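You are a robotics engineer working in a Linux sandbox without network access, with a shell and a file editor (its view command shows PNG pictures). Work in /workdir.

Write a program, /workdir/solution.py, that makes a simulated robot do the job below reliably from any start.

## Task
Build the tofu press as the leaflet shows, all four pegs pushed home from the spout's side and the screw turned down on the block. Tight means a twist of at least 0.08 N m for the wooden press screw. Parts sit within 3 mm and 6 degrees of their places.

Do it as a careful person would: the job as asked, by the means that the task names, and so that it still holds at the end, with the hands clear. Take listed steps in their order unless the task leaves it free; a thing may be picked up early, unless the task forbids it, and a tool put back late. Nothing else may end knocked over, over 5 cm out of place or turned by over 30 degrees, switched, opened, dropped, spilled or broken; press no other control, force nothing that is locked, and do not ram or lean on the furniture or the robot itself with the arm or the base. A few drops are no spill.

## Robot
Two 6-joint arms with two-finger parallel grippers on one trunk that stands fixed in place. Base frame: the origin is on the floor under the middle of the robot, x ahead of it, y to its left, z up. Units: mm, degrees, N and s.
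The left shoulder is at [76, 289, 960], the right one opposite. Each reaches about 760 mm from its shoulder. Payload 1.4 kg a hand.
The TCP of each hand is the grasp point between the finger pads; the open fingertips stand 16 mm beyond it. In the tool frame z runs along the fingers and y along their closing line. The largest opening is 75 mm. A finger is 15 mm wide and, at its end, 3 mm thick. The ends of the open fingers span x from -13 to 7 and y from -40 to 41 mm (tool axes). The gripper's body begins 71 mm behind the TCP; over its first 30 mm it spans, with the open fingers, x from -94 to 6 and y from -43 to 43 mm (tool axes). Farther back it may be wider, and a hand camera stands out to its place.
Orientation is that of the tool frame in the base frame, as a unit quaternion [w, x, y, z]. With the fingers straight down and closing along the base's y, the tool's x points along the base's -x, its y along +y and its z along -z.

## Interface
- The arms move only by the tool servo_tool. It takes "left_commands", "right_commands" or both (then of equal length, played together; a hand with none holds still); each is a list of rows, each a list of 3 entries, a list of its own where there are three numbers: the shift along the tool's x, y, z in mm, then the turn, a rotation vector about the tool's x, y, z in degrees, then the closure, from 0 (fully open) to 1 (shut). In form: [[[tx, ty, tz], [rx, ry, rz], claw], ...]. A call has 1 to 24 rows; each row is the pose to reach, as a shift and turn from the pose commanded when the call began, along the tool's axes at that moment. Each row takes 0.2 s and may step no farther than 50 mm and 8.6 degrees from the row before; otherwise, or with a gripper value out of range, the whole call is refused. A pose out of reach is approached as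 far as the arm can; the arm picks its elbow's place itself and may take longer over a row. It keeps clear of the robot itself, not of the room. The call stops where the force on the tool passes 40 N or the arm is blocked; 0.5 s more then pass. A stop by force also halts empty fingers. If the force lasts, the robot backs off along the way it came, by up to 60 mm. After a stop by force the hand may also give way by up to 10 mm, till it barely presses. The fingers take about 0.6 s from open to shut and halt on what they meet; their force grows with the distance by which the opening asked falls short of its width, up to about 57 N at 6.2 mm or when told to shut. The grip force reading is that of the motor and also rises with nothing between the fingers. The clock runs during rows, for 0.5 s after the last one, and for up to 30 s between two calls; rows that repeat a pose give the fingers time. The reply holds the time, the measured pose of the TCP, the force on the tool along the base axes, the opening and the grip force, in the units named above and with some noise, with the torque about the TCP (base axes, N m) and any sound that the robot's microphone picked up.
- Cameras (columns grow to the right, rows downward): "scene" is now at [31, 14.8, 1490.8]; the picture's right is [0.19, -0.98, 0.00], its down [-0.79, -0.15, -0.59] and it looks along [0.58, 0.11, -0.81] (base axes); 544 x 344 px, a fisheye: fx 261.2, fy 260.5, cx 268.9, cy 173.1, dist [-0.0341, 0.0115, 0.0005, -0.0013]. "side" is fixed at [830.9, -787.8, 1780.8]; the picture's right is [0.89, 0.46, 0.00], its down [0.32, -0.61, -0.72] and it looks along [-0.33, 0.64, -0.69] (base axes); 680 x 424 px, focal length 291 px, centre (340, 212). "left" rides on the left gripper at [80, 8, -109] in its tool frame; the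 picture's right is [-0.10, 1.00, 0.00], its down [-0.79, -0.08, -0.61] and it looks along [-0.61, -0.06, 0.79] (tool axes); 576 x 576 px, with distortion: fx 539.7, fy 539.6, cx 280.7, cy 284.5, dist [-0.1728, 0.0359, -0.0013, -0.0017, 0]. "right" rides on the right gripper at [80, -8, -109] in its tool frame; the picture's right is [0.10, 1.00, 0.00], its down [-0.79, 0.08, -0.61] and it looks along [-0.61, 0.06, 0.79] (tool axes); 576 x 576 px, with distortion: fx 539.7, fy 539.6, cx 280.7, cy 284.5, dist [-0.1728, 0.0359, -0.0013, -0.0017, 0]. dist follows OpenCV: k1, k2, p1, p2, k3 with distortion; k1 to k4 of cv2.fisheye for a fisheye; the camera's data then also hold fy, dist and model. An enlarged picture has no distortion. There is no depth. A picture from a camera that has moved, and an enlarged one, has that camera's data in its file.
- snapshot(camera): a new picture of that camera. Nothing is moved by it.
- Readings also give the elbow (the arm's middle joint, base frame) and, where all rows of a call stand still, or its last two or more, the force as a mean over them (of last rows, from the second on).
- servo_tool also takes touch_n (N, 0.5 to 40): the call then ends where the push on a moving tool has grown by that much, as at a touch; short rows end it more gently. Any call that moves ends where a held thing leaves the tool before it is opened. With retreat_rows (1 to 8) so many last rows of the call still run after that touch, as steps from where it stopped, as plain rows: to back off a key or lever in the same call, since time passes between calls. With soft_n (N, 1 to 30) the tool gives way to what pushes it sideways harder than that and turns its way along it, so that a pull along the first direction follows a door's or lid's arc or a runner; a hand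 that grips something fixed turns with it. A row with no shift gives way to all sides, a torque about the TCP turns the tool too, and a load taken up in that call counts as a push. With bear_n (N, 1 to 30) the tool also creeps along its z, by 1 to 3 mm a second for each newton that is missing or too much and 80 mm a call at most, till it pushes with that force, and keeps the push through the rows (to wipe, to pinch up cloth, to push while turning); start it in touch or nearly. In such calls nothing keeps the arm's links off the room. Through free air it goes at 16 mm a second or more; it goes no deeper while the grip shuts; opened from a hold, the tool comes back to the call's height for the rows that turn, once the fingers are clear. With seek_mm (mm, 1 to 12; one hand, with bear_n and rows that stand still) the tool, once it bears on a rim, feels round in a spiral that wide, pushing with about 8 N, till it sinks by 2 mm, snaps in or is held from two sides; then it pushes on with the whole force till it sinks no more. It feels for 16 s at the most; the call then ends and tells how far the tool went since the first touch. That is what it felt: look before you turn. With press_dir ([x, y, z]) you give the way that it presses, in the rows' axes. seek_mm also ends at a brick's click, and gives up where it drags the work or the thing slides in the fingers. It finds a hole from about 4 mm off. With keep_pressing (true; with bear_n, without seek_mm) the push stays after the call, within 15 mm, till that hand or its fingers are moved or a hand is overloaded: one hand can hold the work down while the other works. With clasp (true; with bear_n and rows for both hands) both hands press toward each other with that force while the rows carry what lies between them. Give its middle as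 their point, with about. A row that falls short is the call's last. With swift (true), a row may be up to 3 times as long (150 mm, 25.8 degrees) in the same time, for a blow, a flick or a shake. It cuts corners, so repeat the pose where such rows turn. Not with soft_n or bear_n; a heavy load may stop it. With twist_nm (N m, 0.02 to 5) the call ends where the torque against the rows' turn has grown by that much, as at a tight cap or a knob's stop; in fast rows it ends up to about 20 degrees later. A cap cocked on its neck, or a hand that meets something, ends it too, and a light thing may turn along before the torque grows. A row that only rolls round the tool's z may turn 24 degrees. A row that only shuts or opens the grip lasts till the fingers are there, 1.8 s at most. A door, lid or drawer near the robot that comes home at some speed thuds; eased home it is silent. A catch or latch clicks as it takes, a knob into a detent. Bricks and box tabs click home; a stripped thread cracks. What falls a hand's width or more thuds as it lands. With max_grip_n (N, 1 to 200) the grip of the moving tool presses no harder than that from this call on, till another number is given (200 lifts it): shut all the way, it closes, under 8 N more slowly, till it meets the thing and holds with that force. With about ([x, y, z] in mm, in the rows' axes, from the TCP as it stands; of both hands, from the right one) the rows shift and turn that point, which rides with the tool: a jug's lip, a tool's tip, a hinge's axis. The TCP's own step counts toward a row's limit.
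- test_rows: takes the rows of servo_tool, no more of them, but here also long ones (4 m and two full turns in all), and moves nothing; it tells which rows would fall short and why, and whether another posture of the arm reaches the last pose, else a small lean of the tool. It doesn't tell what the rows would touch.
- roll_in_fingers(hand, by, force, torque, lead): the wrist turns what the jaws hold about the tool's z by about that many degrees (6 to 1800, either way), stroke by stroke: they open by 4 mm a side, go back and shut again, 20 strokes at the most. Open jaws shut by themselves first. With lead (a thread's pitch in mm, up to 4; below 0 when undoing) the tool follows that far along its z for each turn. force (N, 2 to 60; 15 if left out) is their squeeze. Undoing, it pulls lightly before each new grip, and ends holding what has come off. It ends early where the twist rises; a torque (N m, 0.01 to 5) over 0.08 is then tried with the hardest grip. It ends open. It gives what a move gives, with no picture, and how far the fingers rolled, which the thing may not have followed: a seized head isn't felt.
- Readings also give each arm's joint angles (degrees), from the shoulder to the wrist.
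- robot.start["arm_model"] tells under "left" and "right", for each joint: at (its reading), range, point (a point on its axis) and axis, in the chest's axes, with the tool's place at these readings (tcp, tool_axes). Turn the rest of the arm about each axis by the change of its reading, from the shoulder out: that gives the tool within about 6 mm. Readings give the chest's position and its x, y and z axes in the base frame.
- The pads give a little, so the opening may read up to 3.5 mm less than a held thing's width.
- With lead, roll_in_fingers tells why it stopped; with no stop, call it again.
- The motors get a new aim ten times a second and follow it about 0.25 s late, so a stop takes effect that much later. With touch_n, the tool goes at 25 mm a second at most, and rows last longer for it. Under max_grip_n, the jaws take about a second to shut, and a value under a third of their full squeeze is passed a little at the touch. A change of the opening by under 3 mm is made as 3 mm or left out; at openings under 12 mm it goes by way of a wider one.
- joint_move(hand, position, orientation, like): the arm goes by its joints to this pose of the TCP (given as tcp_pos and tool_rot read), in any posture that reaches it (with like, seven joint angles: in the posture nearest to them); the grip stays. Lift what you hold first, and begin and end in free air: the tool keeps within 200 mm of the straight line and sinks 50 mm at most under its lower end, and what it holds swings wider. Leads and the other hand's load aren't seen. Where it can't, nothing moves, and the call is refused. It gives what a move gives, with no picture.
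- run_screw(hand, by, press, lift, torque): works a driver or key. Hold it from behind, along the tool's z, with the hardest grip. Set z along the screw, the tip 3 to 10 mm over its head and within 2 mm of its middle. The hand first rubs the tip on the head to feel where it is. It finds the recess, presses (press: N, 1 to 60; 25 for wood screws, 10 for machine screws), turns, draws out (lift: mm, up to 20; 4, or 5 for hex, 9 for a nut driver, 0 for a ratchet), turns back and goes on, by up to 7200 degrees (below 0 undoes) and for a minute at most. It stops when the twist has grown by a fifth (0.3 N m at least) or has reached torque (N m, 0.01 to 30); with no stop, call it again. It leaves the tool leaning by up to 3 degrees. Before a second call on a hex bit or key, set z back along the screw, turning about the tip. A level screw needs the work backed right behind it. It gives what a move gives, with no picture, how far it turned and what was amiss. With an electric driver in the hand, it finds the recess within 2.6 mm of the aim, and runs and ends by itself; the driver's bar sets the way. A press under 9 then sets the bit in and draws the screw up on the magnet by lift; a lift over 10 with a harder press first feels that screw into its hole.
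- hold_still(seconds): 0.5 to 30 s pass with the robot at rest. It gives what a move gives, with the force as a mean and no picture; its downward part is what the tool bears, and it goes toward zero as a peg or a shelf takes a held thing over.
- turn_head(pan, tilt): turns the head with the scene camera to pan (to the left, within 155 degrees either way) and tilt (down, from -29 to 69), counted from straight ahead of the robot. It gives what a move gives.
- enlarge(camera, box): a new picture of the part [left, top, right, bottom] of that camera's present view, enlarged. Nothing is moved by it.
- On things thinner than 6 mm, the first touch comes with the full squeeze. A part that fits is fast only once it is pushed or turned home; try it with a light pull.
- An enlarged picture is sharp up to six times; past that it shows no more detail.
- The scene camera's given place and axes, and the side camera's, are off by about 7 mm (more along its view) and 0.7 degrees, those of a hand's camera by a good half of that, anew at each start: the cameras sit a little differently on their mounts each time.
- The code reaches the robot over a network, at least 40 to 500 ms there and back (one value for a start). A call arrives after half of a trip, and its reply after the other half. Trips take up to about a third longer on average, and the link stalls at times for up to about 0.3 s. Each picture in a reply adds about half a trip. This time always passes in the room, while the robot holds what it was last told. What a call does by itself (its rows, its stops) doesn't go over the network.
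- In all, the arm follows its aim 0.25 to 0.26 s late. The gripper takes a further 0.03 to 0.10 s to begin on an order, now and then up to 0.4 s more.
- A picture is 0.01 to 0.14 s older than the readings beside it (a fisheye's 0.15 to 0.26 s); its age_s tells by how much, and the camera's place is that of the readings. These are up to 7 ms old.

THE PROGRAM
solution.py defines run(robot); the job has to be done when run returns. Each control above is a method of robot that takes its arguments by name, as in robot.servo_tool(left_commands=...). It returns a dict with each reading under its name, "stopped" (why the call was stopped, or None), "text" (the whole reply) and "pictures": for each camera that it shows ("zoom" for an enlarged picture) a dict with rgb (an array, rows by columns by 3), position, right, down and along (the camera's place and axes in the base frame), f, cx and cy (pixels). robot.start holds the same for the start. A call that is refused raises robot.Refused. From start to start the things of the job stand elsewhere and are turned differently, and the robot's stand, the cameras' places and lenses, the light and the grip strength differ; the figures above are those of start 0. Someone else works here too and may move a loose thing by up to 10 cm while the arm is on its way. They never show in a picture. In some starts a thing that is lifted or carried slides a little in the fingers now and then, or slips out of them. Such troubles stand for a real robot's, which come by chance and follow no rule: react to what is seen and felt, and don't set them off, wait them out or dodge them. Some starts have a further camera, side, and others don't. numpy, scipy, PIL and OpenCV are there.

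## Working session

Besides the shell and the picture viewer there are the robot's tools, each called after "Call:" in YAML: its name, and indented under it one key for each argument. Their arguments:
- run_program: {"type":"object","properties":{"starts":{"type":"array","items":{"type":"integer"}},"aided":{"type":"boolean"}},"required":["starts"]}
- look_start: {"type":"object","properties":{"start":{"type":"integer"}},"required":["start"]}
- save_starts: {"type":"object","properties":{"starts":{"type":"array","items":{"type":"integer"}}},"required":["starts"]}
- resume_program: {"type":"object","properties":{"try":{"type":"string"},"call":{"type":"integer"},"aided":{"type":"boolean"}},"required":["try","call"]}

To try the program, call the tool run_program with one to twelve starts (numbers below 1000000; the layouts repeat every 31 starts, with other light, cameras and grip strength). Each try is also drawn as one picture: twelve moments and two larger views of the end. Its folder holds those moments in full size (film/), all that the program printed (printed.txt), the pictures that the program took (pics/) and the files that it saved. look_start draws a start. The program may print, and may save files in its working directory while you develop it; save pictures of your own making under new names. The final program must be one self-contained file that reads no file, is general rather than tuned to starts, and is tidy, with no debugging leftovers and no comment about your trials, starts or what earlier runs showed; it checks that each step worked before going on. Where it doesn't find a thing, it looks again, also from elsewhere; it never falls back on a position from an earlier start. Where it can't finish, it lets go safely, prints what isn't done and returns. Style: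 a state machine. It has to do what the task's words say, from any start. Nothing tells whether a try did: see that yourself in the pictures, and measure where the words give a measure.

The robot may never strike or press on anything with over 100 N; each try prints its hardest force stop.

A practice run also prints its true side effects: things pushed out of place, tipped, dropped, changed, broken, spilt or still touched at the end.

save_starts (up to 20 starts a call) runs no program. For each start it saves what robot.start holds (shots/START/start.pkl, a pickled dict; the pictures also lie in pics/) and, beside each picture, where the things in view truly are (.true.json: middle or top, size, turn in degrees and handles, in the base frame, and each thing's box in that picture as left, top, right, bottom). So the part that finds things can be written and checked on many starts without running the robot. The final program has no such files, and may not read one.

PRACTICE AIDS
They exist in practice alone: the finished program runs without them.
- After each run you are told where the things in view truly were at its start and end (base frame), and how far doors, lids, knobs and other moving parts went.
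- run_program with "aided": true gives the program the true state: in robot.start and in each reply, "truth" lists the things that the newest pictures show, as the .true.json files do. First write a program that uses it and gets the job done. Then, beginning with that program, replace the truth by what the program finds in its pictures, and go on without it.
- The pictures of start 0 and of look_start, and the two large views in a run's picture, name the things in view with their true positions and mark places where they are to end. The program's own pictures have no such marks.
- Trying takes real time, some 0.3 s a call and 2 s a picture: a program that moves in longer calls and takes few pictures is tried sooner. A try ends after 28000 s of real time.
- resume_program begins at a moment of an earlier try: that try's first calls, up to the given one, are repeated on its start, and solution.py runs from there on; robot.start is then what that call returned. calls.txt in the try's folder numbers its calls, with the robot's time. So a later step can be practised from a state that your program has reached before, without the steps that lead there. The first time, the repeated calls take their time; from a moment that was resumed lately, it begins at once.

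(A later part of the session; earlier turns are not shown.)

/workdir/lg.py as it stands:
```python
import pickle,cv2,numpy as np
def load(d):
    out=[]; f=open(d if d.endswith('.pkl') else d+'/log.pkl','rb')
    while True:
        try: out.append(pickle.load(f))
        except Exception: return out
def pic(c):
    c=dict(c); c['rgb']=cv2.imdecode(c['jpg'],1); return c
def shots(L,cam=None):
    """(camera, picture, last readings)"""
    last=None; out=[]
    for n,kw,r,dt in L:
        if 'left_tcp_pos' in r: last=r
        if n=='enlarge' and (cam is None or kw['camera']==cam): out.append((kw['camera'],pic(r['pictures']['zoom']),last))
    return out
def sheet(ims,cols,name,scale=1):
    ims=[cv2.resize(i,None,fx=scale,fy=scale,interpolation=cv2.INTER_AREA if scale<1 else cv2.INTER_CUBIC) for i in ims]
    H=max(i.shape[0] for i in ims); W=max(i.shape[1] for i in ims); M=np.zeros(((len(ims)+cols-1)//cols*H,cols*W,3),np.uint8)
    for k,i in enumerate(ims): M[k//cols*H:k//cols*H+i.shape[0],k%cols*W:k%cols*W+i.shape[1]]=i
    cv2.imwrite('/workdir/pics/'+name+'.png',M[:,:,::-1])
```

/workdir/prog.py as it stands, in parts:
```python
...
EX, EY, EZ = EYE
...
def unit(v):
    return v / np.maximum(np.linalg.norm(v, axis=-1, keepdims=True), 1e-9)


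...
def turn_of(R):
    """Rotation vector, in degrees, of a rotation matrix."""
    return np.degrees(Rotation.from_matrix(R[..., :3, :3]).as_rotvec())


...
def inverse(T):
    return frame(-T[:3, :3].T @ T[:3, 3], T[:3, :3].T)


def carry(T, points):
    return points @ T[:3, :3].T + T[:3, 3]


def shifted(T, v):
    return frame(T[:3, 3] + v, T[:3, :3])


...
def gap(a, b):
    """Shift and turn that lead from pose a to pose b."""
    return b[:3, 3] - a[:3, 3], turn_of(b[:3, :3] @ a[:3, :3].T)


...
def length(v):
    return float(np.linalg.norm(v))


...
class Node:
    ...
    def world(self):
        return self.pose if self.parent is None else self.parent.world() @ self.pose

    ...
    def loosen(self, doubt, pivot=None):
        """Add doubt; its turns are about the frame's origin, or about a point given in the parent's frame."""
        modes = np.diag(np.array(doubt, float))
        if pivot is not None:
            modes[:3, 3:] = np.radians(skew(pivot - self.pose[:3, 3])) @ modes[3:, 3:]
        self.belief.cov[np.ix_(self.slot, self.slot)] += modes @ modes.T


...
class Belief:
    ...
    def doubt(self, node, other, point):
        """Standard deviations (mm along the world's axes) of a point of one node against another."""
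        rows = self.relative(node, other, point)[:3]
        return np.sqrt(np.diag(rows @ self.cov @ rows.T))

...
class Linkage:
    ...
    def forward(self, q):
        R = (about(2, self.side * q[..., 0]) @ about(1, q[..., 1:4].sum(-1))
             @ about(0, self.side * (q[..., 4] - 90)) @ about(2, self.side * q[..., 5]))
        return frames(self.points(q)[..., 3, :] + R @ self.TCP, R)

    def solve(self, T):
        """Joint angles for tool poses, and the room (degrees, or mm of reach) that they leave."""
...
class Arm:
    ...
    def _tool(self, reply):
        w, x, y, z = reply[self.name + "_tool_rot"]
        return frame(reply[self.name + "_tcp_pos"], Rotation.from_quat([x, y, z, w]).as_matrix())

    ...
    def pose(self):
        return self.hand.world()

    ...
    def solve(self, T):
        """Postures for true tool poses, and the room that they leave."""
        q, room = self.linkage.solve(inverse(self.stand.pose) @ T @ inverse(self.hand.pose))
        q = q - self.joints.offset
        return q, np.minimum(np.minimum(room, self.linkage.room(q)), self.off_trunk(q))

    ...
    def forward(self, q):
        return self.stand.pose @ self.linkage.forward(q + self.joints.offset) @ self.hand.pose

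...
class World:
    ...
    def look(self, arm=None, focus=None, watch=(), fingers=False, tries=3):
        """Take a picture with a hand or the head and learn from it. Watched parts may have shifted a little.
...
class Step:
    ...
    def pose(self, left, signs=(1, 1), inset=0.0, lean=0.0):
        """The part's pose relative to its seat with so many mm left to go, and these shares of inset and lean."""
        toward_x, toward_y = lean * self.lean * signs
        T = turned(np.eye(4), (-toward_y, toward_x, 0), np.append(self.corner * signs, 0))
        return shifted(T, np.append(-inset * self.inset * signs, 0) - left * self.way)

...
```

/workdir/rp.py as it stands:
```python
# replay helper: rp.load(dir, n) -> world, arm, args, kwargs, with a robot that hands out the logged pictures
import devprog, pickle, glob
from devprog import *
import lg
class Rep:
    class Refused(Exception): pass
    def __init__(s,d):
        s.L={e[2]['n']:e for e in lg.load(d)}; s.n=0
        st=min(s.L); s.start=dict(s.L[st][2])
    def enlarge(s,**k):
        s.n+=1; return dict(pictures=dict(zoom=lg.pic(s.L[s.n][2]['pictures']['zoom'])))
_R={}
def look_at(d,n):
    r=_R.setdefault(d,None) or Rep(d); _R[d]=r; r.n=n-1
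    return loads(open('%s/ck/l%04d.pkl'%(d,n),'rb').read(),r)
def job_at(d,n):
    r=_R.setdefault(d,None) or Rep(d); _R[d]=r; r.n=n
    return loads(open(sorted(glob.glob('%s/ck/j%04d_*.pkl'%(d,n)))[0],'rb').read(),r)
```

```bash
cd /workdir; cat > q1.py <<'E'
import rp, numpy as np, lg, sys
from rp import *
for d,n in (('runs/014_start11',81),('runs/014_start8',95),('runs/014_start1',152)):
    w,arm,a,k=look_at(d,n)
    v=w.look(arm,*a,**k)
    part=k['watch'][0]
    print(d,part.name,'middle',part.middle,turn_of(part.world()),'hand',arm.pose[:3,3],'raw',arm.root+arm.linkage.forward(arm.raw)[:3,3], 'offs',arm.joints.offset)
    print(' doubt part vs hand',w.belief.doubt(part,arm.hand,arm.pose[:3,3]+42*arm.pose[:3,2]), 'eye',gap(arm.mount,arm.eye.pose))
    rel=inverse(arm.pose)@part.world()
    print(' ear in tool', carry(rel,np.array([[0,86.35,55],[0,-86.35,55]])), turn_of(rel))
    L=w.robot.L
    for m in (n,n+1,n+2,n+3):
        t=L[m][2].get('truth')
        if t: print(m,[x for x in t if 'board' in str(x) or 'grate' in str(x)][:6])
E
python q1.py | cut -c1-900
```

```text
runs/014_start11 long board middle [615.  230.6 780.3] [ 0.   0.  -0.1] hand [597.5 317.4 840.9] raw [602.8 310.5 849.2] offs [-0.1  1.8 -0.1  3.3 -0.5 -0.8]
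 doubt part vs hand [0.5 0.2 0.3] eye (array([ 5.7,  2.9, -4.8]), array([-0.2,  0. , -0.1]))
 ear in tool [[   4.7   -0.3   43.1]
 [   5.8 -173.    43.6]] [   0.4 -149.6    0.3]
81 [{'name': 'long side board', 'centre': [620.0, 225.0, 781.0], 'size': [190.0, 12.0, 68.0], 'yaw': -90.0, 'tilt': 0, 'foot_top_z': [747.0, 815.0]}, {'name': 'long side board', 'centre': [517.0, -90.0, 795.0], 'size': [190.0, 12.0, 68.0], 'yaw': -90.0, 'tilt': 0, 'foot_top_z': [761.0, 829.0]}, {'name': 'short end board', 'centre': [510.0, 270.0, 777.0], 'size': [140.0, 12.0, 60.0], 'yaw': -90.0, 'tilt': 0, 'foot_top_z': [747.0, 807.0]}, {'name': 'short end board', 'centre': [455.0, 270.0, 777.0], 'size': [140.0, 12.0, 60.0], 'yaw': -90.0, 'tilt': 0, 'foot_top_z': [747.0, 807.0]}, {'name': 'slatted drain grate', 'centre': [349.0, -371.0, 755.0], 'size': [128.0, 78.0, 16.0], 'yaw': -88.0, 'tilt': 0, 'foot_top_z': [747.0, 763.0]}]
82 [{'name': 'long side board', 'centre': [620.0, 225.0, 781.0], 'size': [190.0, 12.0, 68.0], 'yaw': -90.0, 'tilt': 0, 'foot_top_z': [747.0, 815.0]}, {'name': 'long side board', 'centre': [517.0, -90.0, 795.0], 'size': [190.0, 12.0, 68.0], 'yaw': -90.0, 'tilt': 0, 'foot_top_z': [761.0, 829.0]}, {'name': 'short end board', 'centre': [510.0, 270.0, 777.0], 'size': [140.0, 12.0, 60.0], 'yaw': -90.0, 'tilt': 0, 'foot_top_z': [747.0, 807.0]}, {'name': 'short end board', 'centre': [455.0, 270.0, 777.0], 'size': [140.0, 12.0, 60.0], 'yaw': -90.0, 'tilt': 0, 'foot_top_z': [747.0, 807.0]}, {'name': 'slatted drain grate', 'centre': [349.0, -371.0, 755.0], 'size': [128.0, 78.0, 16.0], 'yaw': -88.0, 'tilt': 0, 'foot_top_z': [747.0, 763.0]}]
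83 [{'name': 'long side board', 'centre': [635.0, 225.0, 781.0], 'size': [190.0, 12.0, 68.0], 'yaw': -91.0, 'tilt': 11, 'foot_top_z': [747.0, 816.0]}, {'name': 'long side board', 'centre': [517.0, -90.0, 795.0], 'size': [190.0, 12.0, 68.0], 'yaw': -90.0, 'tilt': 0, 'foot_top_z': [761.0, 829.0]}, {'name': 'short end board', 'centre': [521.0, 272.0, 777.0], 'size': [140.0, 12.0, 60.0], 'yaw': -91.0, 'tilt': 0, 'foot_top_z': [747.0, 807.0]}, {'name': 'short end board', 'centre': [466.0, 274.0, 777.0], 'size': [140.0, 12.0, 60.0], 'yaw': -91.0, 'tilt': 0, 'foot_top_z': [747.0, 807.0]}, {'name': 'slatted drain grate', 'centre': [349.0, -371.0, 755.0], 'size': [128.0, 78.0, 16.0], 'yaw': -88.0, 'tilt': 0, 'foot_top_z': [747.0, 763.0]}]
84 [{'name': 'long side board', 'centre': [635.0, 225.0, 782.0], 'size': [190.0, 12.0, 68.0], 'yaw': -91.0, 'tilt': 11, 'foot_top_z': [747.0, 817.0]}, {'name': 'long side board', 'centre': [517.0, -90.0, 795.0], 'size': [190.0, 12.0, 68.0], 'yaw': -90.0, 'tilt': 0, 'foot_top_z': [761.0, 829.0]}, {'name': 'short end board', 'centre': [521.0, 272.0, 777.0], 'size': [140.0, 12.0, 60.0], 'yaw': -91.0, 'tilt': 0, 'foot_top_z': [747.0, 807.0]}, {'name': 'short end board', 'centre': [466.0, 274.0, 777.0], 'size': [140.0, 12.0, 60.0], 'yaw': -91.0, 'tilt': 0, 'foot_top_z': [747.0, 807.0]}, {'name': 'slatted drain grate', 'centre': [349.0, -371.0, 755.0], 'size': [128.0, 78.0, 16.0], 'yaw': -88.0, 'tilt': 0, 'foot_top_z': [747.0, 763.0]}]
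runs/014_start8 long board middle [663.  374.9 778.1] [ 0.1  0.  -1.4] hand [634.2 292.4 829.9] raw [637.2 291.3 830.3] offs [ 0.2  0.9 -0.2 -0.9  1.4 -1.7]
 doubt part vs hand [0.7 0.2 0.3] eye (array([1.2, 3.5, 3.7]), array([0.1, 0.1, 0.3]))
 ear in tool [[ -2.7 169.2  41.7]
 [ -0.8  -3.4  40.9]] [   0.9 -140.2   -0.1]
95 [{'name': 'long side board', 'centre': [663.0, 373.0, 781.0], 'size': [190.0, 12.0, 68.0], 'yaw': -91.0, 'tilt': 0, 'foot_top_z': [747.0, 815.0]}, {'name': 'long side board', 'centre': [509.0, 50.0, 795.0], 'size': [190.0, 12.0, 68.0], 'yaw': -94.0, 'tilt': 0, 'foot_top_z': [761.0, 829.0]}, {'name': 'short end board', 'centre': [554.0, 419.0, 777.0], 'size': [140.0, 12.0, 60.0], 'yaw': -91.0, 'tilt': 0, 'foot_top_z': [747.0, 807.0]}, {'name': 'short end board', 'centre': [499.0, 420.0, 777.0], 'size': [140.0, 12.0, 60.0], 'yaw': -91.0, 'tilt': 0, 'foot_top_z': [747.0, 807.0]}, {'name': 'slatted drain grate', 'centre': [415.0, -232.0, 755.0], 'size': [128.0, 78.0, 16.0], 'yaw': 85.0, 'tilt': 0, 'foot_top_z': [747.0, 763.0]}]
96 [{'name': 'long side board', 'centre': [663.0, 373.0, 781.0], 'size': [190.0, 12.0, 68.0], 'yaw': -91.0, 'tilt': 0, 'foot_top_z': [747.0, 815.0]}, {'name': 'long side board', 'centre': [509.0, 50.0, 795.0], 'size': [190.0, 12.0, 68.0], 'yaw': -94.0, 'tilt': 0, 'foot_top_z': [761.0, 829.0]}, {'name': 'short end board', 'centre': [554.0, 419.0, 777.0], 'size': [140.0, 12.0, 60.0], 'yaw': -91.0, 'tilt': 0, 'foot_top_z': [747.0, 807.0]}, {'name': 'short end board', 'centre': [499.0, 420.0, 777.0], 'size': [140.0, 12.0, 60.0], 'yaw': -91.0, 'tilt': 0, 'foot_top_z': [747.0, 807.0]}, {'name': 'slatted drain grate', 'centre': [415.0, -232.0, 755.0], 'size': [128.0, 78.0, 16.0], 'yaw': 85.0, 'tilt': 0, 'foot_top_z': [747.0, 763.0]}]
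97 [{'name': 'long side board', 'centre': [672.0, 374.0, 781.0], 'size': [190.0, 12.0, 68.0], 'yaw': -90.0, 'tilt': 10, 'foot_top_z': [747.0, 816.0]}, {'name': 'long side board', 'centre': [509.0, 50.0, 795.0], 'size': [190.0, 12.0, 68.0], 'yaw': -94.0, 'tilt': 0, 'foot_top_z': [761.0, 829.0]}, {'name': 'short end board', 'centre': [557.0, 419.0, 777.0], 'size': [140.0, 12.0, 60.0], 'yaw': -90.0, 'tilt': 0, 'foot_top_z': [747.0, 807.0]}, {'name': 'short end board', 'centre': [502.0, 419.0, 777.0], 'size': [140.0, 12.0, 60.0], 'yaw': -90.0, 'tilt': 0, 'foot_top_z': [747.0, 807.0]}, {'name': 'slatted drain grate', 'centre': [415.0, -232.0, 755.0], 'size': [128.0, 78.0, 16.0], 'yaw': 85.0, 'tilt': 0, 'foot_top_z': [747.0, 763.0]}]
98 [{'name': 'long side board', 'centre': [673.0, 375.0, 781.0], 'size': [190.0, 12.0, 68.0], 'yaw': -90.0, 'tilt': 10, 'foot_top_z': [747.0, 816.0]}, {'name': 'long side board', 'centre': [509.0, 50.0, 795.0], 'size': [190.0, 12.0, 68.0], 'yaw': -94.0, 'tilt': 0, 'foot_top_z': [761.0, 829.0]}, {'name': 'short end board', 'centre': [559.0, 419.0, 777.0], 'size': [140.0, 12.0, 60.0], 'yaw': -90.0, 'tilt': 0, 'foot_top_z': [747.0, 807.0]}, {'name': 'short end board', 'centre': [504.0, 419.0, 777.0], 'size': [140.0, 12.0, 60.0], 'yaw': -90.0, 'tilt': 0, 'foot_top_z': [747.0, 807.0]}, {'name': 'slatted drain grate', 'centre': [415.0, -232.0, 755.0], 'size': [128.0, 78.0, 16.0], 'yaw': 85.0, 'tilt': 0, 'foot_top_z': [747.0, 763.0]}]
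runs/014_start1 grate middle [ 353.1 -332.8  753.8] [0.  0.  1.7] hand [ 352. -347.  807.] raw [ 359.5 -348.4  808.4] offs [-0.1  0.4  0.1  1.3 -1.7  5.1]
 doubt part vs hand [0.1 0.2 0.4] eye (array([ 2.3,  2.4, -0.7]), array([ 0.5, -0.1, -0. ]))
 ear in tool [[-100.6   -1.2    6.2]
 [  72.1   -1.7    6.2]] [-127.   127.4    0.2]
152 [{'name': 'long side board', 'centre': [421.0, -64.0, 795.0], 'size': [190.0, 12.0, 68.0], 'yaw': -89.0, 'tilt': 0, 'foot_top_z': [761.0, 829.0]}, {'name': 'long side board', 'centre': [513.0, -62.0, 795.0], 'size': [190.0, 12.0, 68.0], 'yaw': -89.0, 'tilt': 0, 'foot_top_z': [761.0, 829.0]}, {'name': 'short end board', 'centre': [465.0, 8.0, 799.0], 'size': [140.0, 12.0, 60.0], 'yaw': 1.0, 'tilt': 0, 'foot_top_z': [769.0, 829.0]}, {'name': 'short end board', 'centre': [468.0, -134.0, 799.0], 'size': [140.0, 12.0, 60.0], 'yaw': -179.0, 'tilt': 0, 'foot_top_z': [769.0, 829.0]}, {'name': 'slatted drain grate', 'centre': [357.0, -336.0, 755.0], 'size': [128.0, 78.0, 16.0], 'yaw': -88.0, 'tilt': 0, 'foot_top_z': [747.0, 763.0]}]
153 [{'name': 'long side board', 'centre': [421.0, -64.0, 795.0], 'size': [190.0, 12.0, 68.0], 'yaw': -89.0, 'tilt': 0, 'foot_top_z': [761.0, 829.0]}, {'name': 'long side board', 'centre': [513.0, -62.0, 795.0], 'size': [190.0, 12.0, 68.0], 'yaw': -89.0, 'tilt': 0, 'foot_top_z': [761.0, 829.0]}, {'name': 'short end board', 'centre': [465.0, 8.0, 799.0], 'size': [140.0, 12.0, 60.0], 'yaw': 1.0, 'tilt': 0, 'foot_top_z': [769.0, 829.0]}, {'name': 'short end board', 'centre': [468.0, -134.0, 799.0], 'size': [140.0, 12.0, 60.0], 'yaw': -179.0, 'tilt': 0, 'foot_top_z': [769.0, 829.0]}, {'name': 'slatted drain grate', 'centre': [357.0, -336.0, 755.0], 'size': [128.0, 78.0, 16.0], 'yaw': -88.0, 'tilt': 0, 'foot_top_z': [747.0, 763.0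]}]
154 [{'name': 'long side board', 'centre': [421.0, -64.0, 795.0], 'size': [190.0, 12.0, 68.0], 'yaw': -89.0, 'tilt': 0, 'foot_top_z': [761.0, 829.0]}, {'name': 'long side board', 'centre': [513.0, -62.0, 795.0], 'size': [190.0, 12.0, 68.0], 'yaw': -89.0, 'tilt': 0, 'foot_top_z': [761.0, 829.0]}, {'name': 'short end board', 'centre': [465.0, 8.0, 799.0], 'size': [140.0, 12.0, 60.0], 'yaw': 1.0, 'tilt': 0, 'foot_top_z': [769.0, 829.0]}, {'name': 'short end board', 'centre': [468.0, -134.0, 799.0], 'size': [140.0, 12.0, 60.0], 'yaw': -179.0, 'tilt': 0, 'foot_top_z': [769.0, 829.0]}, {'name': 'slatted drain grate', 'centre': [357.0, -336.0, 755.0], 'size': [128.0, 78.0, 16.0], 'yaw': -88.0, 'tilt': 0, 'foot_top_z': [747.0, 763.0]}]
155 [{'name': 'long side board', 'centre': [421.0, -64.0, 795.0], 'size': [190.0, 12.0, 68.0], 'yaw': -89.0, 'tilt': 0, 'foot_top_z': [761.0, 829.0]}, {'name': 'long side board', 'centre': [513.0, -62.0, 795.0], 'size': [190.0, 12.0, 68.0], 'yaw': -89.0, 'tilt': 0, 'foot_top_z': [761.0, 829.0]}, {'name': 'short end board', 'centre': [465.0, 8.0, 799.0], 'size': [140.0, 12.0, 60.0], 'yaw': 1.0, 'tilt': 0, 'foot_top_z': [769.0, 829.0]}, {'name': 'short end board', 'centre': [468.0, -134.0, 799.0], 'size': [140.0, 12.0, 60.0], 'yaw': -179.0, 'tilt': 0, 'foot_top_z': [769.0, 829.0]}, {'name': 'slatted drain grate', 'centre': [357.0, -336.0, 755.0], 'size': [128.0, 78.0, 16.0], 'yaw': -88.0, 'tilt': 0, 'foot_top_z': [747.0, 763.0]}]
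```

```bash
cd /workdir; cat > q2.py <<'E'
import rp, numpy as np, lg, sys, glob, pickle
from rp import *
out=[]
for d in ('runs/014_start1','runs/014_start13','runs/014_start8','runs/014_start11','runs/013_start1'):
  for f in sorted(glob.glob(d+'/ck/l*.pkl')):
    n=int(f[-8:-4])
    try: w,arm,a,k=look_at(d,n)
    except Exception as e: continue
    if arm is None or k.get('fingers'): continue
    L=w.robot.L
    if n not in L: continue
    before=arm.pose; play=arm.play.copy()
    arm.hand.loosen([1,1,0,0,0,0])
    v=w.look(arm,*a,**k)
    if not any(v.values()): continue
    r=(arm.pose[:3,3]-arm.root)*(1,1,0); t=np.cross(EZ,unit(r))*arm.side
    e=(arm.pose[:3,3]-before[:3,3])
    # history of raw J1
    h=[L[m][2][arm.name+'_joint angles'][0] for m in range(max(min(L),n-6),n) if L[m][0]=='servo_tool' and arm.name+'_commands' in L[m][1]]
    out.append((d[-2:],n,arm.name[0],length(r),play[0],np.degrees(e@t/length(r)),e@unit(r),e[2],np.diff(h)[-3:],bool(arm.held)))
pickle.dump(out,open('q2.pkl','wb'))
for o in out:
    if abs(o[5])>0.1: print('%s %d %s r%.0f play %.2f corr %.2f rad %.1f z %.1f'%o[:8],o[8],o[9])
a=np.array([o[3:8] for o in out]); print(len(a),'sd',a[:,2:].std(0), 'corr vs play',np.polyfit(a[:,1],a[:,2],1))
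E
OMP_NUM_THREADS=1 python q2.py
```

```text
t1 30 l r455 play -0.14 corr 0.12 rad 0.6 z 0.0 [ 0.2 -0.1  0. ] True
t1 39 l r349 play -0.14 corr 0.42 rad 0.3 z -0.1 [0.  0.  0.4] False
t1 42 l r509 play -0.14 corr 0.30 rad -2.1 z -2.3 [ 0.4  0.  54. ] False
t1 55 l r476 play 0.14 corr -0.18 rad 0.1 z -1.6 [  2.6  -0.2 -48.8] False
t1 63 l r541 play -0.14 corr 0.25 rad 1.9 z 1.0 [ 0.   0.1 42.2] True
t1 65 l r541 play 0.14 corr -0.38 rad 0.7 z 0.1 [ 0.1 42.2 -0.2] True
t1 75 l r537 play 0.14 corr -0.15 rad -0.3 z -0.3 [  0.    2.2 -47.3] False
t1 81 l r562 play -0.11 corr 0.31 rad -0.8 z 0.2 [0. 0. 0.] True
t1 84 l r443 play -0.03 corr 0.15 rad 0.7 z 0.5 [ 0.  55.4 -0.1] True
t1 86 l r444 play 0.14 corr -0.14 rad 0.4 z 0.5 [55.4 -0.1 -0.6] True
t1 102 l r394 play -0.09 corr 0.13 rad 0.4 z -0.2 [-2.9  0.   0.2] True
t1 105 l r587 play 0.08 corr -0.12 rad -0.2 z -1.1 [ 0.2 43.2 -0.2] True
t1 107 l r587 play 0.14 corr -0.20 rad 0.6 z -0.0 [43.2 -0.2 -0.2] True
t1 121 l r571 play -0.14 corr 0.20 rad 1.2 z -0.1 [0.1 0.  2.3] False
t1 130 l r449 play 0.03 corr 0.25 rad -0.5 z -0.0 [ 0.1 -0.1 -0.1] True
t1 133 l r497 play -0.10 corr -0.25 rad 0.4 z -0.7 [-0.1 33.1  0. ] True
t1 148 l r492 play -0.14 corr 0.19 rad 0.9 z -0.6 [-0.1  0.   0.5] False
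13 24 l r387 play -0.14 corr -0.29 rad 0.3 z -0.6 [] False
13 29 l r394 play -0.13 corr 0.16 rad -0.0 z -0.4 [ 2.3  0.  -0.1] True
13 31 l r389 play 0.14 corr 0.18 rad 2.9 z 0.6 [  0.   -0.1 -67.7] True
13 41 l r556 play -0.14 corr 0.48 rad -1.2 z -0.8 [ 0.4 76.4  1.6] False
13 52 l r549 play 0.14 corr -0.28 rad 0.3 z -2.4 [  2.3  -0.2 -47.2] False
13 58 l r578 play -0.11 corr 0.27 rad 0.1 z -0.7 [0. 0. 0.] True
13 60 l r538 play -0.14 corr 0.15 rad 2.0 z 0.9 [ 0.   0.  41.4] True
13 62 l r538 play -0.07 corr -0.26 rad 0.4 z -0.3 [ 0.  41.4 -0.1] True
13 76 l r631 play -0.11 corr 0.27 rad -0.9 z -0.7 [0.2 0.  0. ] True
13 85 l r448 play -0.14 corr -0.14 rad 0.4 z 0.5 [4.6 0.5] True
13 93 l r462 play 0.14 corr -0.20 rad 1.2 z -0.7 [  3.1  -0.2 -40.8] False
13 98 l r463 play 0.14 corr 0.27 rad 0.1 z -1.0 [-2.2  0.1 -0.1] True
13 115 l r571 play -0.14 corr -0.13 rad 1.2 z 1.7 [0.1] True
13 118 l r571 play 0.14 corr 0.12 rad -0.0 z -1.0 [-0.3] True
13 122 l r571 play -0.06 corr -0.24 rad 0.6 z 1.1 [ 0.3 -0.1] True
13 125 l r571 play 0.14 corr 0.25 rad 0.1 z -1.3 [-0.1 -0.5] True
13 129 l r571 play -0.09 corr -0.23 rad 0.5 z 1.1 [ 0.4 -0.1] True
13 132 l r571 play 0.14 corr 0.21 rad 0.1 z -1.4 [-0.1 -0.5] True
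13 136 l r571 play -0.08 corr -0.22 rad 0.6 z 1.0 [ 0.4 -0.1] True
13 139 l r571 play 0.14 corr 0.19 rad -0.1 z -1.6 [-0.1 -0.4] True
13 143 l r571 play -0.04 corr -0.27 rad 0.5 z 1.0 [ 0.3 -0.1] True
13 146 l r572 play 0.14 corr 0.20 rad -0.1 z -1.2 [-0.1 -0.4] True
13 149 l r572 play -0.14 corr -0.11 rad 0.3 z 0.9 [0.3] True
13 158 l r572 play 0.14 corr 0.12 rad 0.3 z -0.9 [-0.5] True
13 163 l r571 play -0.06 corr -0.30 rad 0.8 z 1.3 [ 0.4 -0.1  0. ] True
13 166 l r572 play 0.14 corr 0.21 rad -0.3 z -1.6 [-0.1  0.  -0.5] True
t8 35 l r416 play 0.14 corr -0.21 rad 3.1 z 0.1 [-36.6 -42.3 -21.2] True
t8 52 r r483 play -0.14 corr 0.17 rad -0.8 z -0.9 [0.2 0.  0. ] True
t8 65 l r509 play -0.14 corr 0.45 rad -1.6 z -2.1 [] False
t8 77 l r525 play 0.14 corr -0.35 rad -0.3 z -0.0 [  0.9  -0.1 -18.6] False
t8 83 l r548 play -0.05 corr 0.39 rad 0.1 z -0.2 [-0.1  0.   0. ] True
t8 95 l r574 play 0.14 corr -0.24 rad 0.1 z -1.1 [  0.    1.9 -42.4] False
11 26 l r456 play -0.14 corr -0.18 rad 0.9 z -0.4 [1.3] False
11 32 l r449 play -0.14 corr 0.11 rad -0.6 z 0.1 [1.1 0.1 0. ] True
11 41 l r363 play 0.14 corr -0.15 rad -0.0 z -2.6 [ 0.   0.  -1.5] False
11 45 l r519 play 0.14 corr 0.26 rad -1.0 z -1.1 [ 0.2 80.1 -0.3] False
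11 68 l r587 play 0.14 corr -0.17 rad 0.8 z 0.7 [ 0.  38.8 -0.4] True
11 78 l r576 play 0.14 corr -0.24 rad 0.9 z -0.2 [ 0.2  0.  -2.4] False
t1 23 r r349 play 0.14 corr -0.47 rad 0.3 z 0.6 [28.3 -3.8] False
t1 28 r r349 play 0.09 corr 0.13 rad 1.0 z -0.4 [-0.1 -0.1 -0.1] True
t1 31 r r369 play 0.13 corr -0.82 rad -2.1 z -1.4 [ -0.1 -74.2   0. ] True
t1 41 l r513 play -0.03 corr 0.16 rad 0.3 z -1.2 [-0.2] False
t1 52 l r480 play 0.14 corr -0.10 rad 1.5 z 0.9 [  0.    2.2 -48.7] False
t1 57 l r508 play 0.03 corr 0.33 rad 0.5 z 0.3 [ 0.4  0.  -0.1] True
t1 61 l r536 play 0.14 corr -0.12 rad 1.2 z -0.2 [-0.1 43.2 -0.7] True
t1 71 l r502 play -0.14 corr 0.26 rad 0.2 z 0.0 [-0.3  0.1  2.1] False
t1 73 l r538 play 0.14 corr -0.11 rad -0.2 z 0.3 [  0.1   2.1 -47.4] False
t1 78 l r559 play -0.09 corr 0.35 rad -0.3 z 0.6 [ 0.2  0.  -0.1] True
t1 83 l r438 play 0.14 corr -0.27 rad 0.6 z 0.7 [56.2 -0.1 -0.2] True
t1 98 l r430 play -0.14 corr 0.32 rad 0.0 z -0.6 [-0.1  0.   2.2] False
t1 101 l r390 play -0.08 corr 0.11 rad 2.0 z 0.4 [  2.2 -34.5   0.2] False
t1 110 l r585 play 0.04 corr -0.13 rad -2.0 z -1.9 [ 0.1 43.7 -0.2] True
t1 126 l r590 play -0.14 corr -0.17 rad 1.2 z 1.8 [-0.4  0.7] True
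t1 139 l r447 play -0.12 corr 0.40 rad -0.7 z 0.3 [0.7 0.  0. ] True
t1 143 l r494 play 0.14 corr -0.33 rad 0.2 z -0.0 [ 0.  33.8 -0.5] True
t1 154 l r495 play 0.14 corr -0.38 rad 0.6 z 0.6 [ 0.3 -0.3 -0.1] True
t1 157 l r496 play -0.11 corr 0.17 rad 0.6 z -0.6 [0.3] True
t1 160 l r497 play -0.07 corr -0.11 rad 0.4 z 0.3 [-0.1] True
t1 165 l r490 play -0.14 corr 0.19 rad -0.2 z -0.9 [-0.2  0.   0.8] False
133 sd [0.2 0.9 1. ] corr vs play [-0.5  0. ]
```

```bash
cd /workdir; cat > q3.py <<'E'
import rp, numpy as np, lg, sys, glob, pickle
from rp import *
for d in ('runs/014_start1','runs/014_start13'):
  fs=sorted(glob.glob(d+'/ck/l*.pkl')); W=look_at(d,int(fs[-1][-8:-4]))[0]; rows=[]
  for f in fs:
    n=int(f[-8:-4])
    w,arm,a,k=look_at(d,n)
    if arm is None or k.get('fingers') or arm.name!='left': continue
    L=w.robot.L
    if n not in L: continue
    arm.hand.loosen([2,2,0,0,0,0])
    v=w.look(arm,*a,**k)
    if not any(v.values()): continue
    A=W.arms[0]; P=A.stand.pose@A.linkage.forward(arm.raw+A.joints.offset)
    r=(arm.pose[:3,3]-arm.root)*(1,1,0); t=np.cross(EZ,unit(r))*arm.side
    e=(arm.pose[:3,3]-P[:3,3])
    ms=[m for m in range(max(min(L),n-8),n) if L[m][0]=='servo_tool' and arm.name+'_commands' in L[m][1]]
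    h=[A.linkage.solve(shifted(A._tool(L[m][2]),-A.root))[0][0] for m in ms]
    print('%s %3d r%.0f J1 %5.1f play %5.2f meas %5.2f'%(d[-2:],n,length(r),arm.raw[0],arm.play[0],np.degrees(e@t/length(r))),np.round(np.diff(h)[-3:],2).tolist(),'H'*bool(arm.held))
    if n>112: break
E
OMP_NUM_THREADS=1 python q3.py
```

```text
t1  25 r456 J1  54.9 play -0.12 meas -0.18 [7.69] 
t1  30 r455 J1  55.5 play -0.03 meas  0.06 [0.19, -0.08, 0.09] H
t1  33 r353 J1 -26.3 play -0.09 meas -0.43 [0.09, -82.12, 0.16] H
t1  39 r349 J1 -25.3 play -0.14 meas -0.05 [-0.04, -0.01, 0.42] 
t1  42 r509 J1  28.7 play -0.14 meas  0.15 [0.42, 0.06, 53.95] 
t1  52 r447 J1  39.0 play -0.14 meas  0.08 [-0.27, 0.05, 2.51] 
t1  55 r476 J1  -9.9 play  0.06 meas -0.04 [2.51, -0.16, -48.78] 
t1  61 r510 J1  -9.1 play -0.10 meas -0.03 [0.53, -0.0, 0.09] H
t1  63 r541 J1  33.2 play -0.14 meas  0.20 [-0.0, 0.09, 42.23] H
t1  65 r541 J1  33.0 play  0.11 meas  0.03 [0.09, 42.23, -0.24] H
t1  73 r507 J1  38.9 play -0.12 meas  0.00 [-0.03, -0.03, 2.24] 
t1  75 r537 J1  -8.4 play  0.10 meas -0.03 [-0.03, 2.24, -47.34] 
t1  81 r562 J1  -7.9 play -0.13 meas  0.07 [-0.01, 0.03, -0.03] H
t1  84 r443 J1  47.3 play  0.07 meas  0.24 [-0.03, 55.46, -0.11] H
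t1  86 r444 J1  46.8 play  0.11 meas  0.09 [55.46, -0.11, -0.64] H
t1  94 r436 J1  44.1 play -0.14 meas -0.06 [0.07, 0.02, 1.96] 
t1  97 r394 J1  10.9 play  0.14 meas  0.18 [1.96, -0.05, -33.06] 
t1 102 r394 J1   7.2 play -0.09 meas  0.06 [-2.97, 0.11, 0.12] H
t1 105 r587 J1  50.1 play  0.14 meas  0.12 [0.12, 43.18, -0.22] H
t1 107 r587 J1  50.0 play  0.14 meas -0.05 [43.18, -0.22, -0.19] H
t1 116 r593 J1  52.7 play  0.11 meas  0.13 [0.01, 0.12, -0.37] H
13  24 r387 J1  18.1 play -0.14 meas -0.43 [] 
13  29 r393 J1  21.9 play -0.14 meas -0.28 [2.27, -0.01, -0.0] H
13  31 r389 J1 -45.9 play -0.06 meas -0.29 [-0.01, -0.0, -67.8] H
13  37 r392 J1 -48.8 play -0.04 meas -0.40 [0.03, -0.05, -2.73] 
13  41 r556 J1  29.4 play -0.09 meas  0.23 [0.29, 76.49, 1.59] 
13  49 r445 J1  39.5 play -0.09 meas  0.13 [-0.45, 0.07, 2.33] 
13  52 r549 J1  -7.9 play  0.10 meas  0.01 [2.33, -0.19, -47.27] 
13  58 r578 J1  -7.0 play -0.07 meas  0.19 [-0.0, 0.03, -0.03] H
13  60 r538 J1  34.3 play -0.10 meas  0.23 [0.03, -0.03, 41.38] H
13  62 r538 J1  34.2 play  0.04 meas  0.09 [-0.03, 41.38, -0.07] H
13  69 r505 J1  39.9 play -0.12 meas  0.10 [-0.06, -0.06, 2.17] 
13  71 r602 J1  -6.8 play  0.02 meas  0.14 [-0.06, 2.17, -46.78] 
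13  76 r631 J1  -6.2 play -0.05 meas  0.32 [0.17, 0.05, -0.03] H
13  79 r459 J1  41.0 play  0.07 meas  0.28 [-0.03, 47.49, -0.35] H
13  81 r457 J1  41.3 play -0.12 meas  0.17 [47.49, -0.35, 0.34] H
13  85 r448 J1  46.3 play -0.09 meas  0.05 [0.34, 4.61, 0.47] H
13  90 r426 J1  49.3 play -0.06 meas  0.14 [-0.07, 0.0, 3.09] 
13  93 r462 J1   8.3 play  0.14 meas  0.07 [3.09, -0.25, -40.77] 
13  98 r463 J1   5.9 play  0.07 meas  0.25 [-2.19, 0.11, -0.18] H
13 101 r565 J1  50.8 play  0.14 meas  0.25 [-0.18, 45.29, -0.21] H
13 103 r566 J1  50.8 play  0.14 meas  0.19 [45.29, -0.21, -0.13] H
13 109 r571 J1  53.6 play  0.14 meas  0.32 [0.16, 0.24, -0.5] H
13 112 r571 J1  54.0 play -0.09 meas -0.05 [0.24, -0.5, 0.44] H
13 115 r572 J1  54.1 play -0.08 meas -0.18 [-0.5, 0.44, 0.13] H
```

```bash
cd /workdir; cat ed.py fake.py ft.sh smoke.py; grep -n "raw\|play" src/[0-9]*.py src/x_dev.py fake.py smoke.py | grep -v "^src/40" | head
```

```text
def sub(f,a,b,n=1):
    import glob
    f=glob.glob('/workdir/src/%s*'%f)[0]
    s=open(f).read(); assert s.count(a)>=1,(f,a); assert n==0 or s.count(a)==1,('ambiguous',f,a); open(f,'w').write(s.replace(a,b))
# kinematic stand-in: the belief is the truth; checks the logic and the planner
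import sys,time,pickle
from prog import *
import prog
np.set_printoptions(precision=1,suppress=True,linewidth=170)
class Fake:
    class Refused(Exception): pass
    def __init__(s,start):
        s.start=start; s.r=dict(start); s.t=0; s.T={}; s.worst=(99,'')
        for n in ('left','right'):
            w,x,y,z=start[n+'_tool_rot']; s.T[n]=frame(start[n+'_tcp_pos'],Rotation.from_quat([x,y,z,w]).as_matrix())
    def servo_tool(s,**kw):
        for a in s.job.world.arms:
            n=a.name; rows=kw.get(n+'_commands')
            if not rows: continue
            assert len(rows)<=24
            P=[np.eye(4)]+[frame(r[0],turn(r[1])) for r in rows]
            for A,B in zip(P,P[1:]):
                d,r=gap(A,B); assert length(d)<50 and length(r)<8.6,(d,r)
            s.t+=0.2*len(rows)+0.8
            s.T[n]=s.T[n]@P[-1]; c=rows[-1][2]
            s.r[n+'_gripper_width']=75*(1-c) if c<1 or s.job.state=='push_home' else s.job.move.width-1
            s.r[n+'_tcp_pos']=s.T[n][:3,3]; x,y,z,w=Rotation.from_matrix(s.T[n][:3,:3]).as_quat(); s.r[n+'_tool_rot']=[w,x,y,z]
        return dict(s.r,stopped=None,text='')
def make(st):
    start,saved,known,edge,top,leaf=pickle.load(open('worlds/%d.pkl'%st,'rb'))
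    for c in start['pictures'].values(): c['rgb']=np.zeros((344,544,3),np.uint8)
    f=Fake(start); job=Job(f); f.job=job; w=job.world
    w.belief.restore(saved); w.edge,w.top=edge,top; w.leaflet=Fixture(leaflet_room(np.mean([t.pose[0,3] for t in w.trays])+178-w.base.pose[0,3]),w.table,leaf)
    w.base.pose[2,3]=3
    for p,k in zip(w.parts,known): p.known=k
    for a in w.arms: a.read(start); a.friction[:]=0; a.FRICTION=a.FRICTION*0; a.PLAY=a.PLAY*0; a.STIFFNESS=a.STIFFNESS*1e3
    return job
def look(s,*a,**k):
    s.robot.looks=getattr(s.robot,'looks',0)+1
    return {p:True for p in s.parts}
World.look=look; World.survey=World.aim_head=lambda s:None
_way=Planner.way
def way(s,arm,goal,opening):
    c=_way(s,arm,goal,opening); balls=hand_balls(arm.width if arm.held else opening)
    if arm.held: balls=np.vstack([balls,np.c_[carry(arm.held.pose,arm.held.kind.balls[:,:3]),arm.held.kind.balls[:,3]]])
    fr=s.free(arm.forward(np.array(arm.spaced(c[0],c[1:],8,3))),balls,s.world.obstacles(arm.held),24)
    if fr.min()<4: print('      way close',s.world.robot.job.state,arm.held and arm.held.name,fr.min().round(1),fr.argmin(),len(fr),len(c))
    return c
Planner.way=way
def describe(job):
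    m=job.move
    if job.state=='rake': return 'RAKE %s %s at %s pull %s'%(m[0].name,m[1].name,m[1].middle,m[3])
    T=m.part.world()@m.start@m.grip; E=(job.world.seat(job.step)@m.end if job.step else m.end)@m.grip
    return '%-10s %-5s cost %4.1f w%2d from %s z%s room %2d to %s z%s room %2d %s'%(m.part.name,m.arm.name,m.cost,m.width,T[:3,3].round(),T[:3,2],m.arm.solve(T)[1],E[:3,3].round(),E[:3,2],m.arm.solve(E)[1],'short %d'%m.short if job.step in STEPS else 'ASIDE' if job.step is None else 'HOLDER')
if __name__=='__main__':
  for st in map(int,sys.argv[1:]):
    job=make(st); print('=== start',st); t0=time.time(); job.MOST_TROUBLES=2
    while job.state:
        was=job.state; t=time.time(); job.advance()
        if was=='choose' and job.state in('fetch','rake'): print('%4.1fs'%(time.time()-t),describe(job))
    print('cpu %.0f sim %.0f looks %d'%(time.time()-t0,job.world.robot.t,job.world.robot.looks))
#!/bin/bash
./build.sh; export OMP_NUM_THREADS=1; timeout -s INT 500 python -u fake.py 1 3 6 7 8 9 > o1.txt 2>&1 & timeout -s INT 500 python -u fake.py 10 11 13 15 16 4 >o2.txt 2>&1; wait
cat o1.txt o2.txt | awk '/cost +[0-5]\./ && !/(upright|peg|board).*ASIDE/ {next} /RAKE right upright|Not done: screw not tight/ {next} {print}' | cut -c1-150
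# runs the instrumented program offline against logged pictures, only to catch coding errors
import os,shutil,fake
from devprog import *
import devprog
from lg import load,pic,shots
L=load('runs/005_start1'); start=dict(L[0][2]); start['pictures']={k:pic(c) for k,c in start['pictures'].items()}
tiles=[c for _,c,_ in shots(L,'scene')[:4]]; hand={n:[c for _,c,_ in shots(L,n)] for n in('left','right')}
class F(fake.Fake):
    k=0
    @property
    def job(s): return devprog._LOG[0].job
    def turn_head(s,**k): return dict(s.r)
    def snapshot(s,**k): return dict(pictures=dict(scene=tiles[0]))
    def enlarge(s,camera,box):
        if camera=='scene': s.k+=1; return dict(pictures=dict(zoom=tiles[(s.k-1)%4]))
        T=s.T[camera]@[a for a in s.job.world.arms if a.name==camera][0].mount
        return dict(pictures=dict(zoom=dict(hand[camera][0],position=T[:3,3],right=T[:3,0],down=T[:3,1],along=T[:3,2])))
shutil.rmtree('/tmp/smoke',ignore_errors=True); os.makedirs('/tmp/smoke'); os.chdir('/tmp/smoke')
devprog.STOP=lambda job: job.troubles>=2
run(F(start)); print(open('dev.txt').read()[:3000])
src/20_parts.py:137:        """Tool poses in the part's frame, with the width and the drawback of each."""
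src/60_plan.py:80:        """Drawback, by route, twin and grip, of holding a part at rest and along a route of poses."""
src/60_plan.py:103:        """For each arm and grip: the least drawback, and the route and twin that have it."""
src/60_plan.py:122:        grips, widths, drawbacks = part.kind.grips
src/60_plan.py:123:        total = first.costs + last.costs + drawbacks
src/60_plan.py:237:        """Loose parts in the way of the base and of the hand that draws it, the nearest to the robot first."""
src/60_plan.py:285:        """The posture with the tool higher, and drawn in as far as the arm needs."""
src/70_skills.py:33:        """Let go of anything between the fingers, draw them back and park."""
src/70_skills.py:98:        """Open the fingers and draw them back the way they point."""
src/70_skills.py:134:        """Hook the open fingers behind a part that is too far to be gripped, and draw it nearer."""
```

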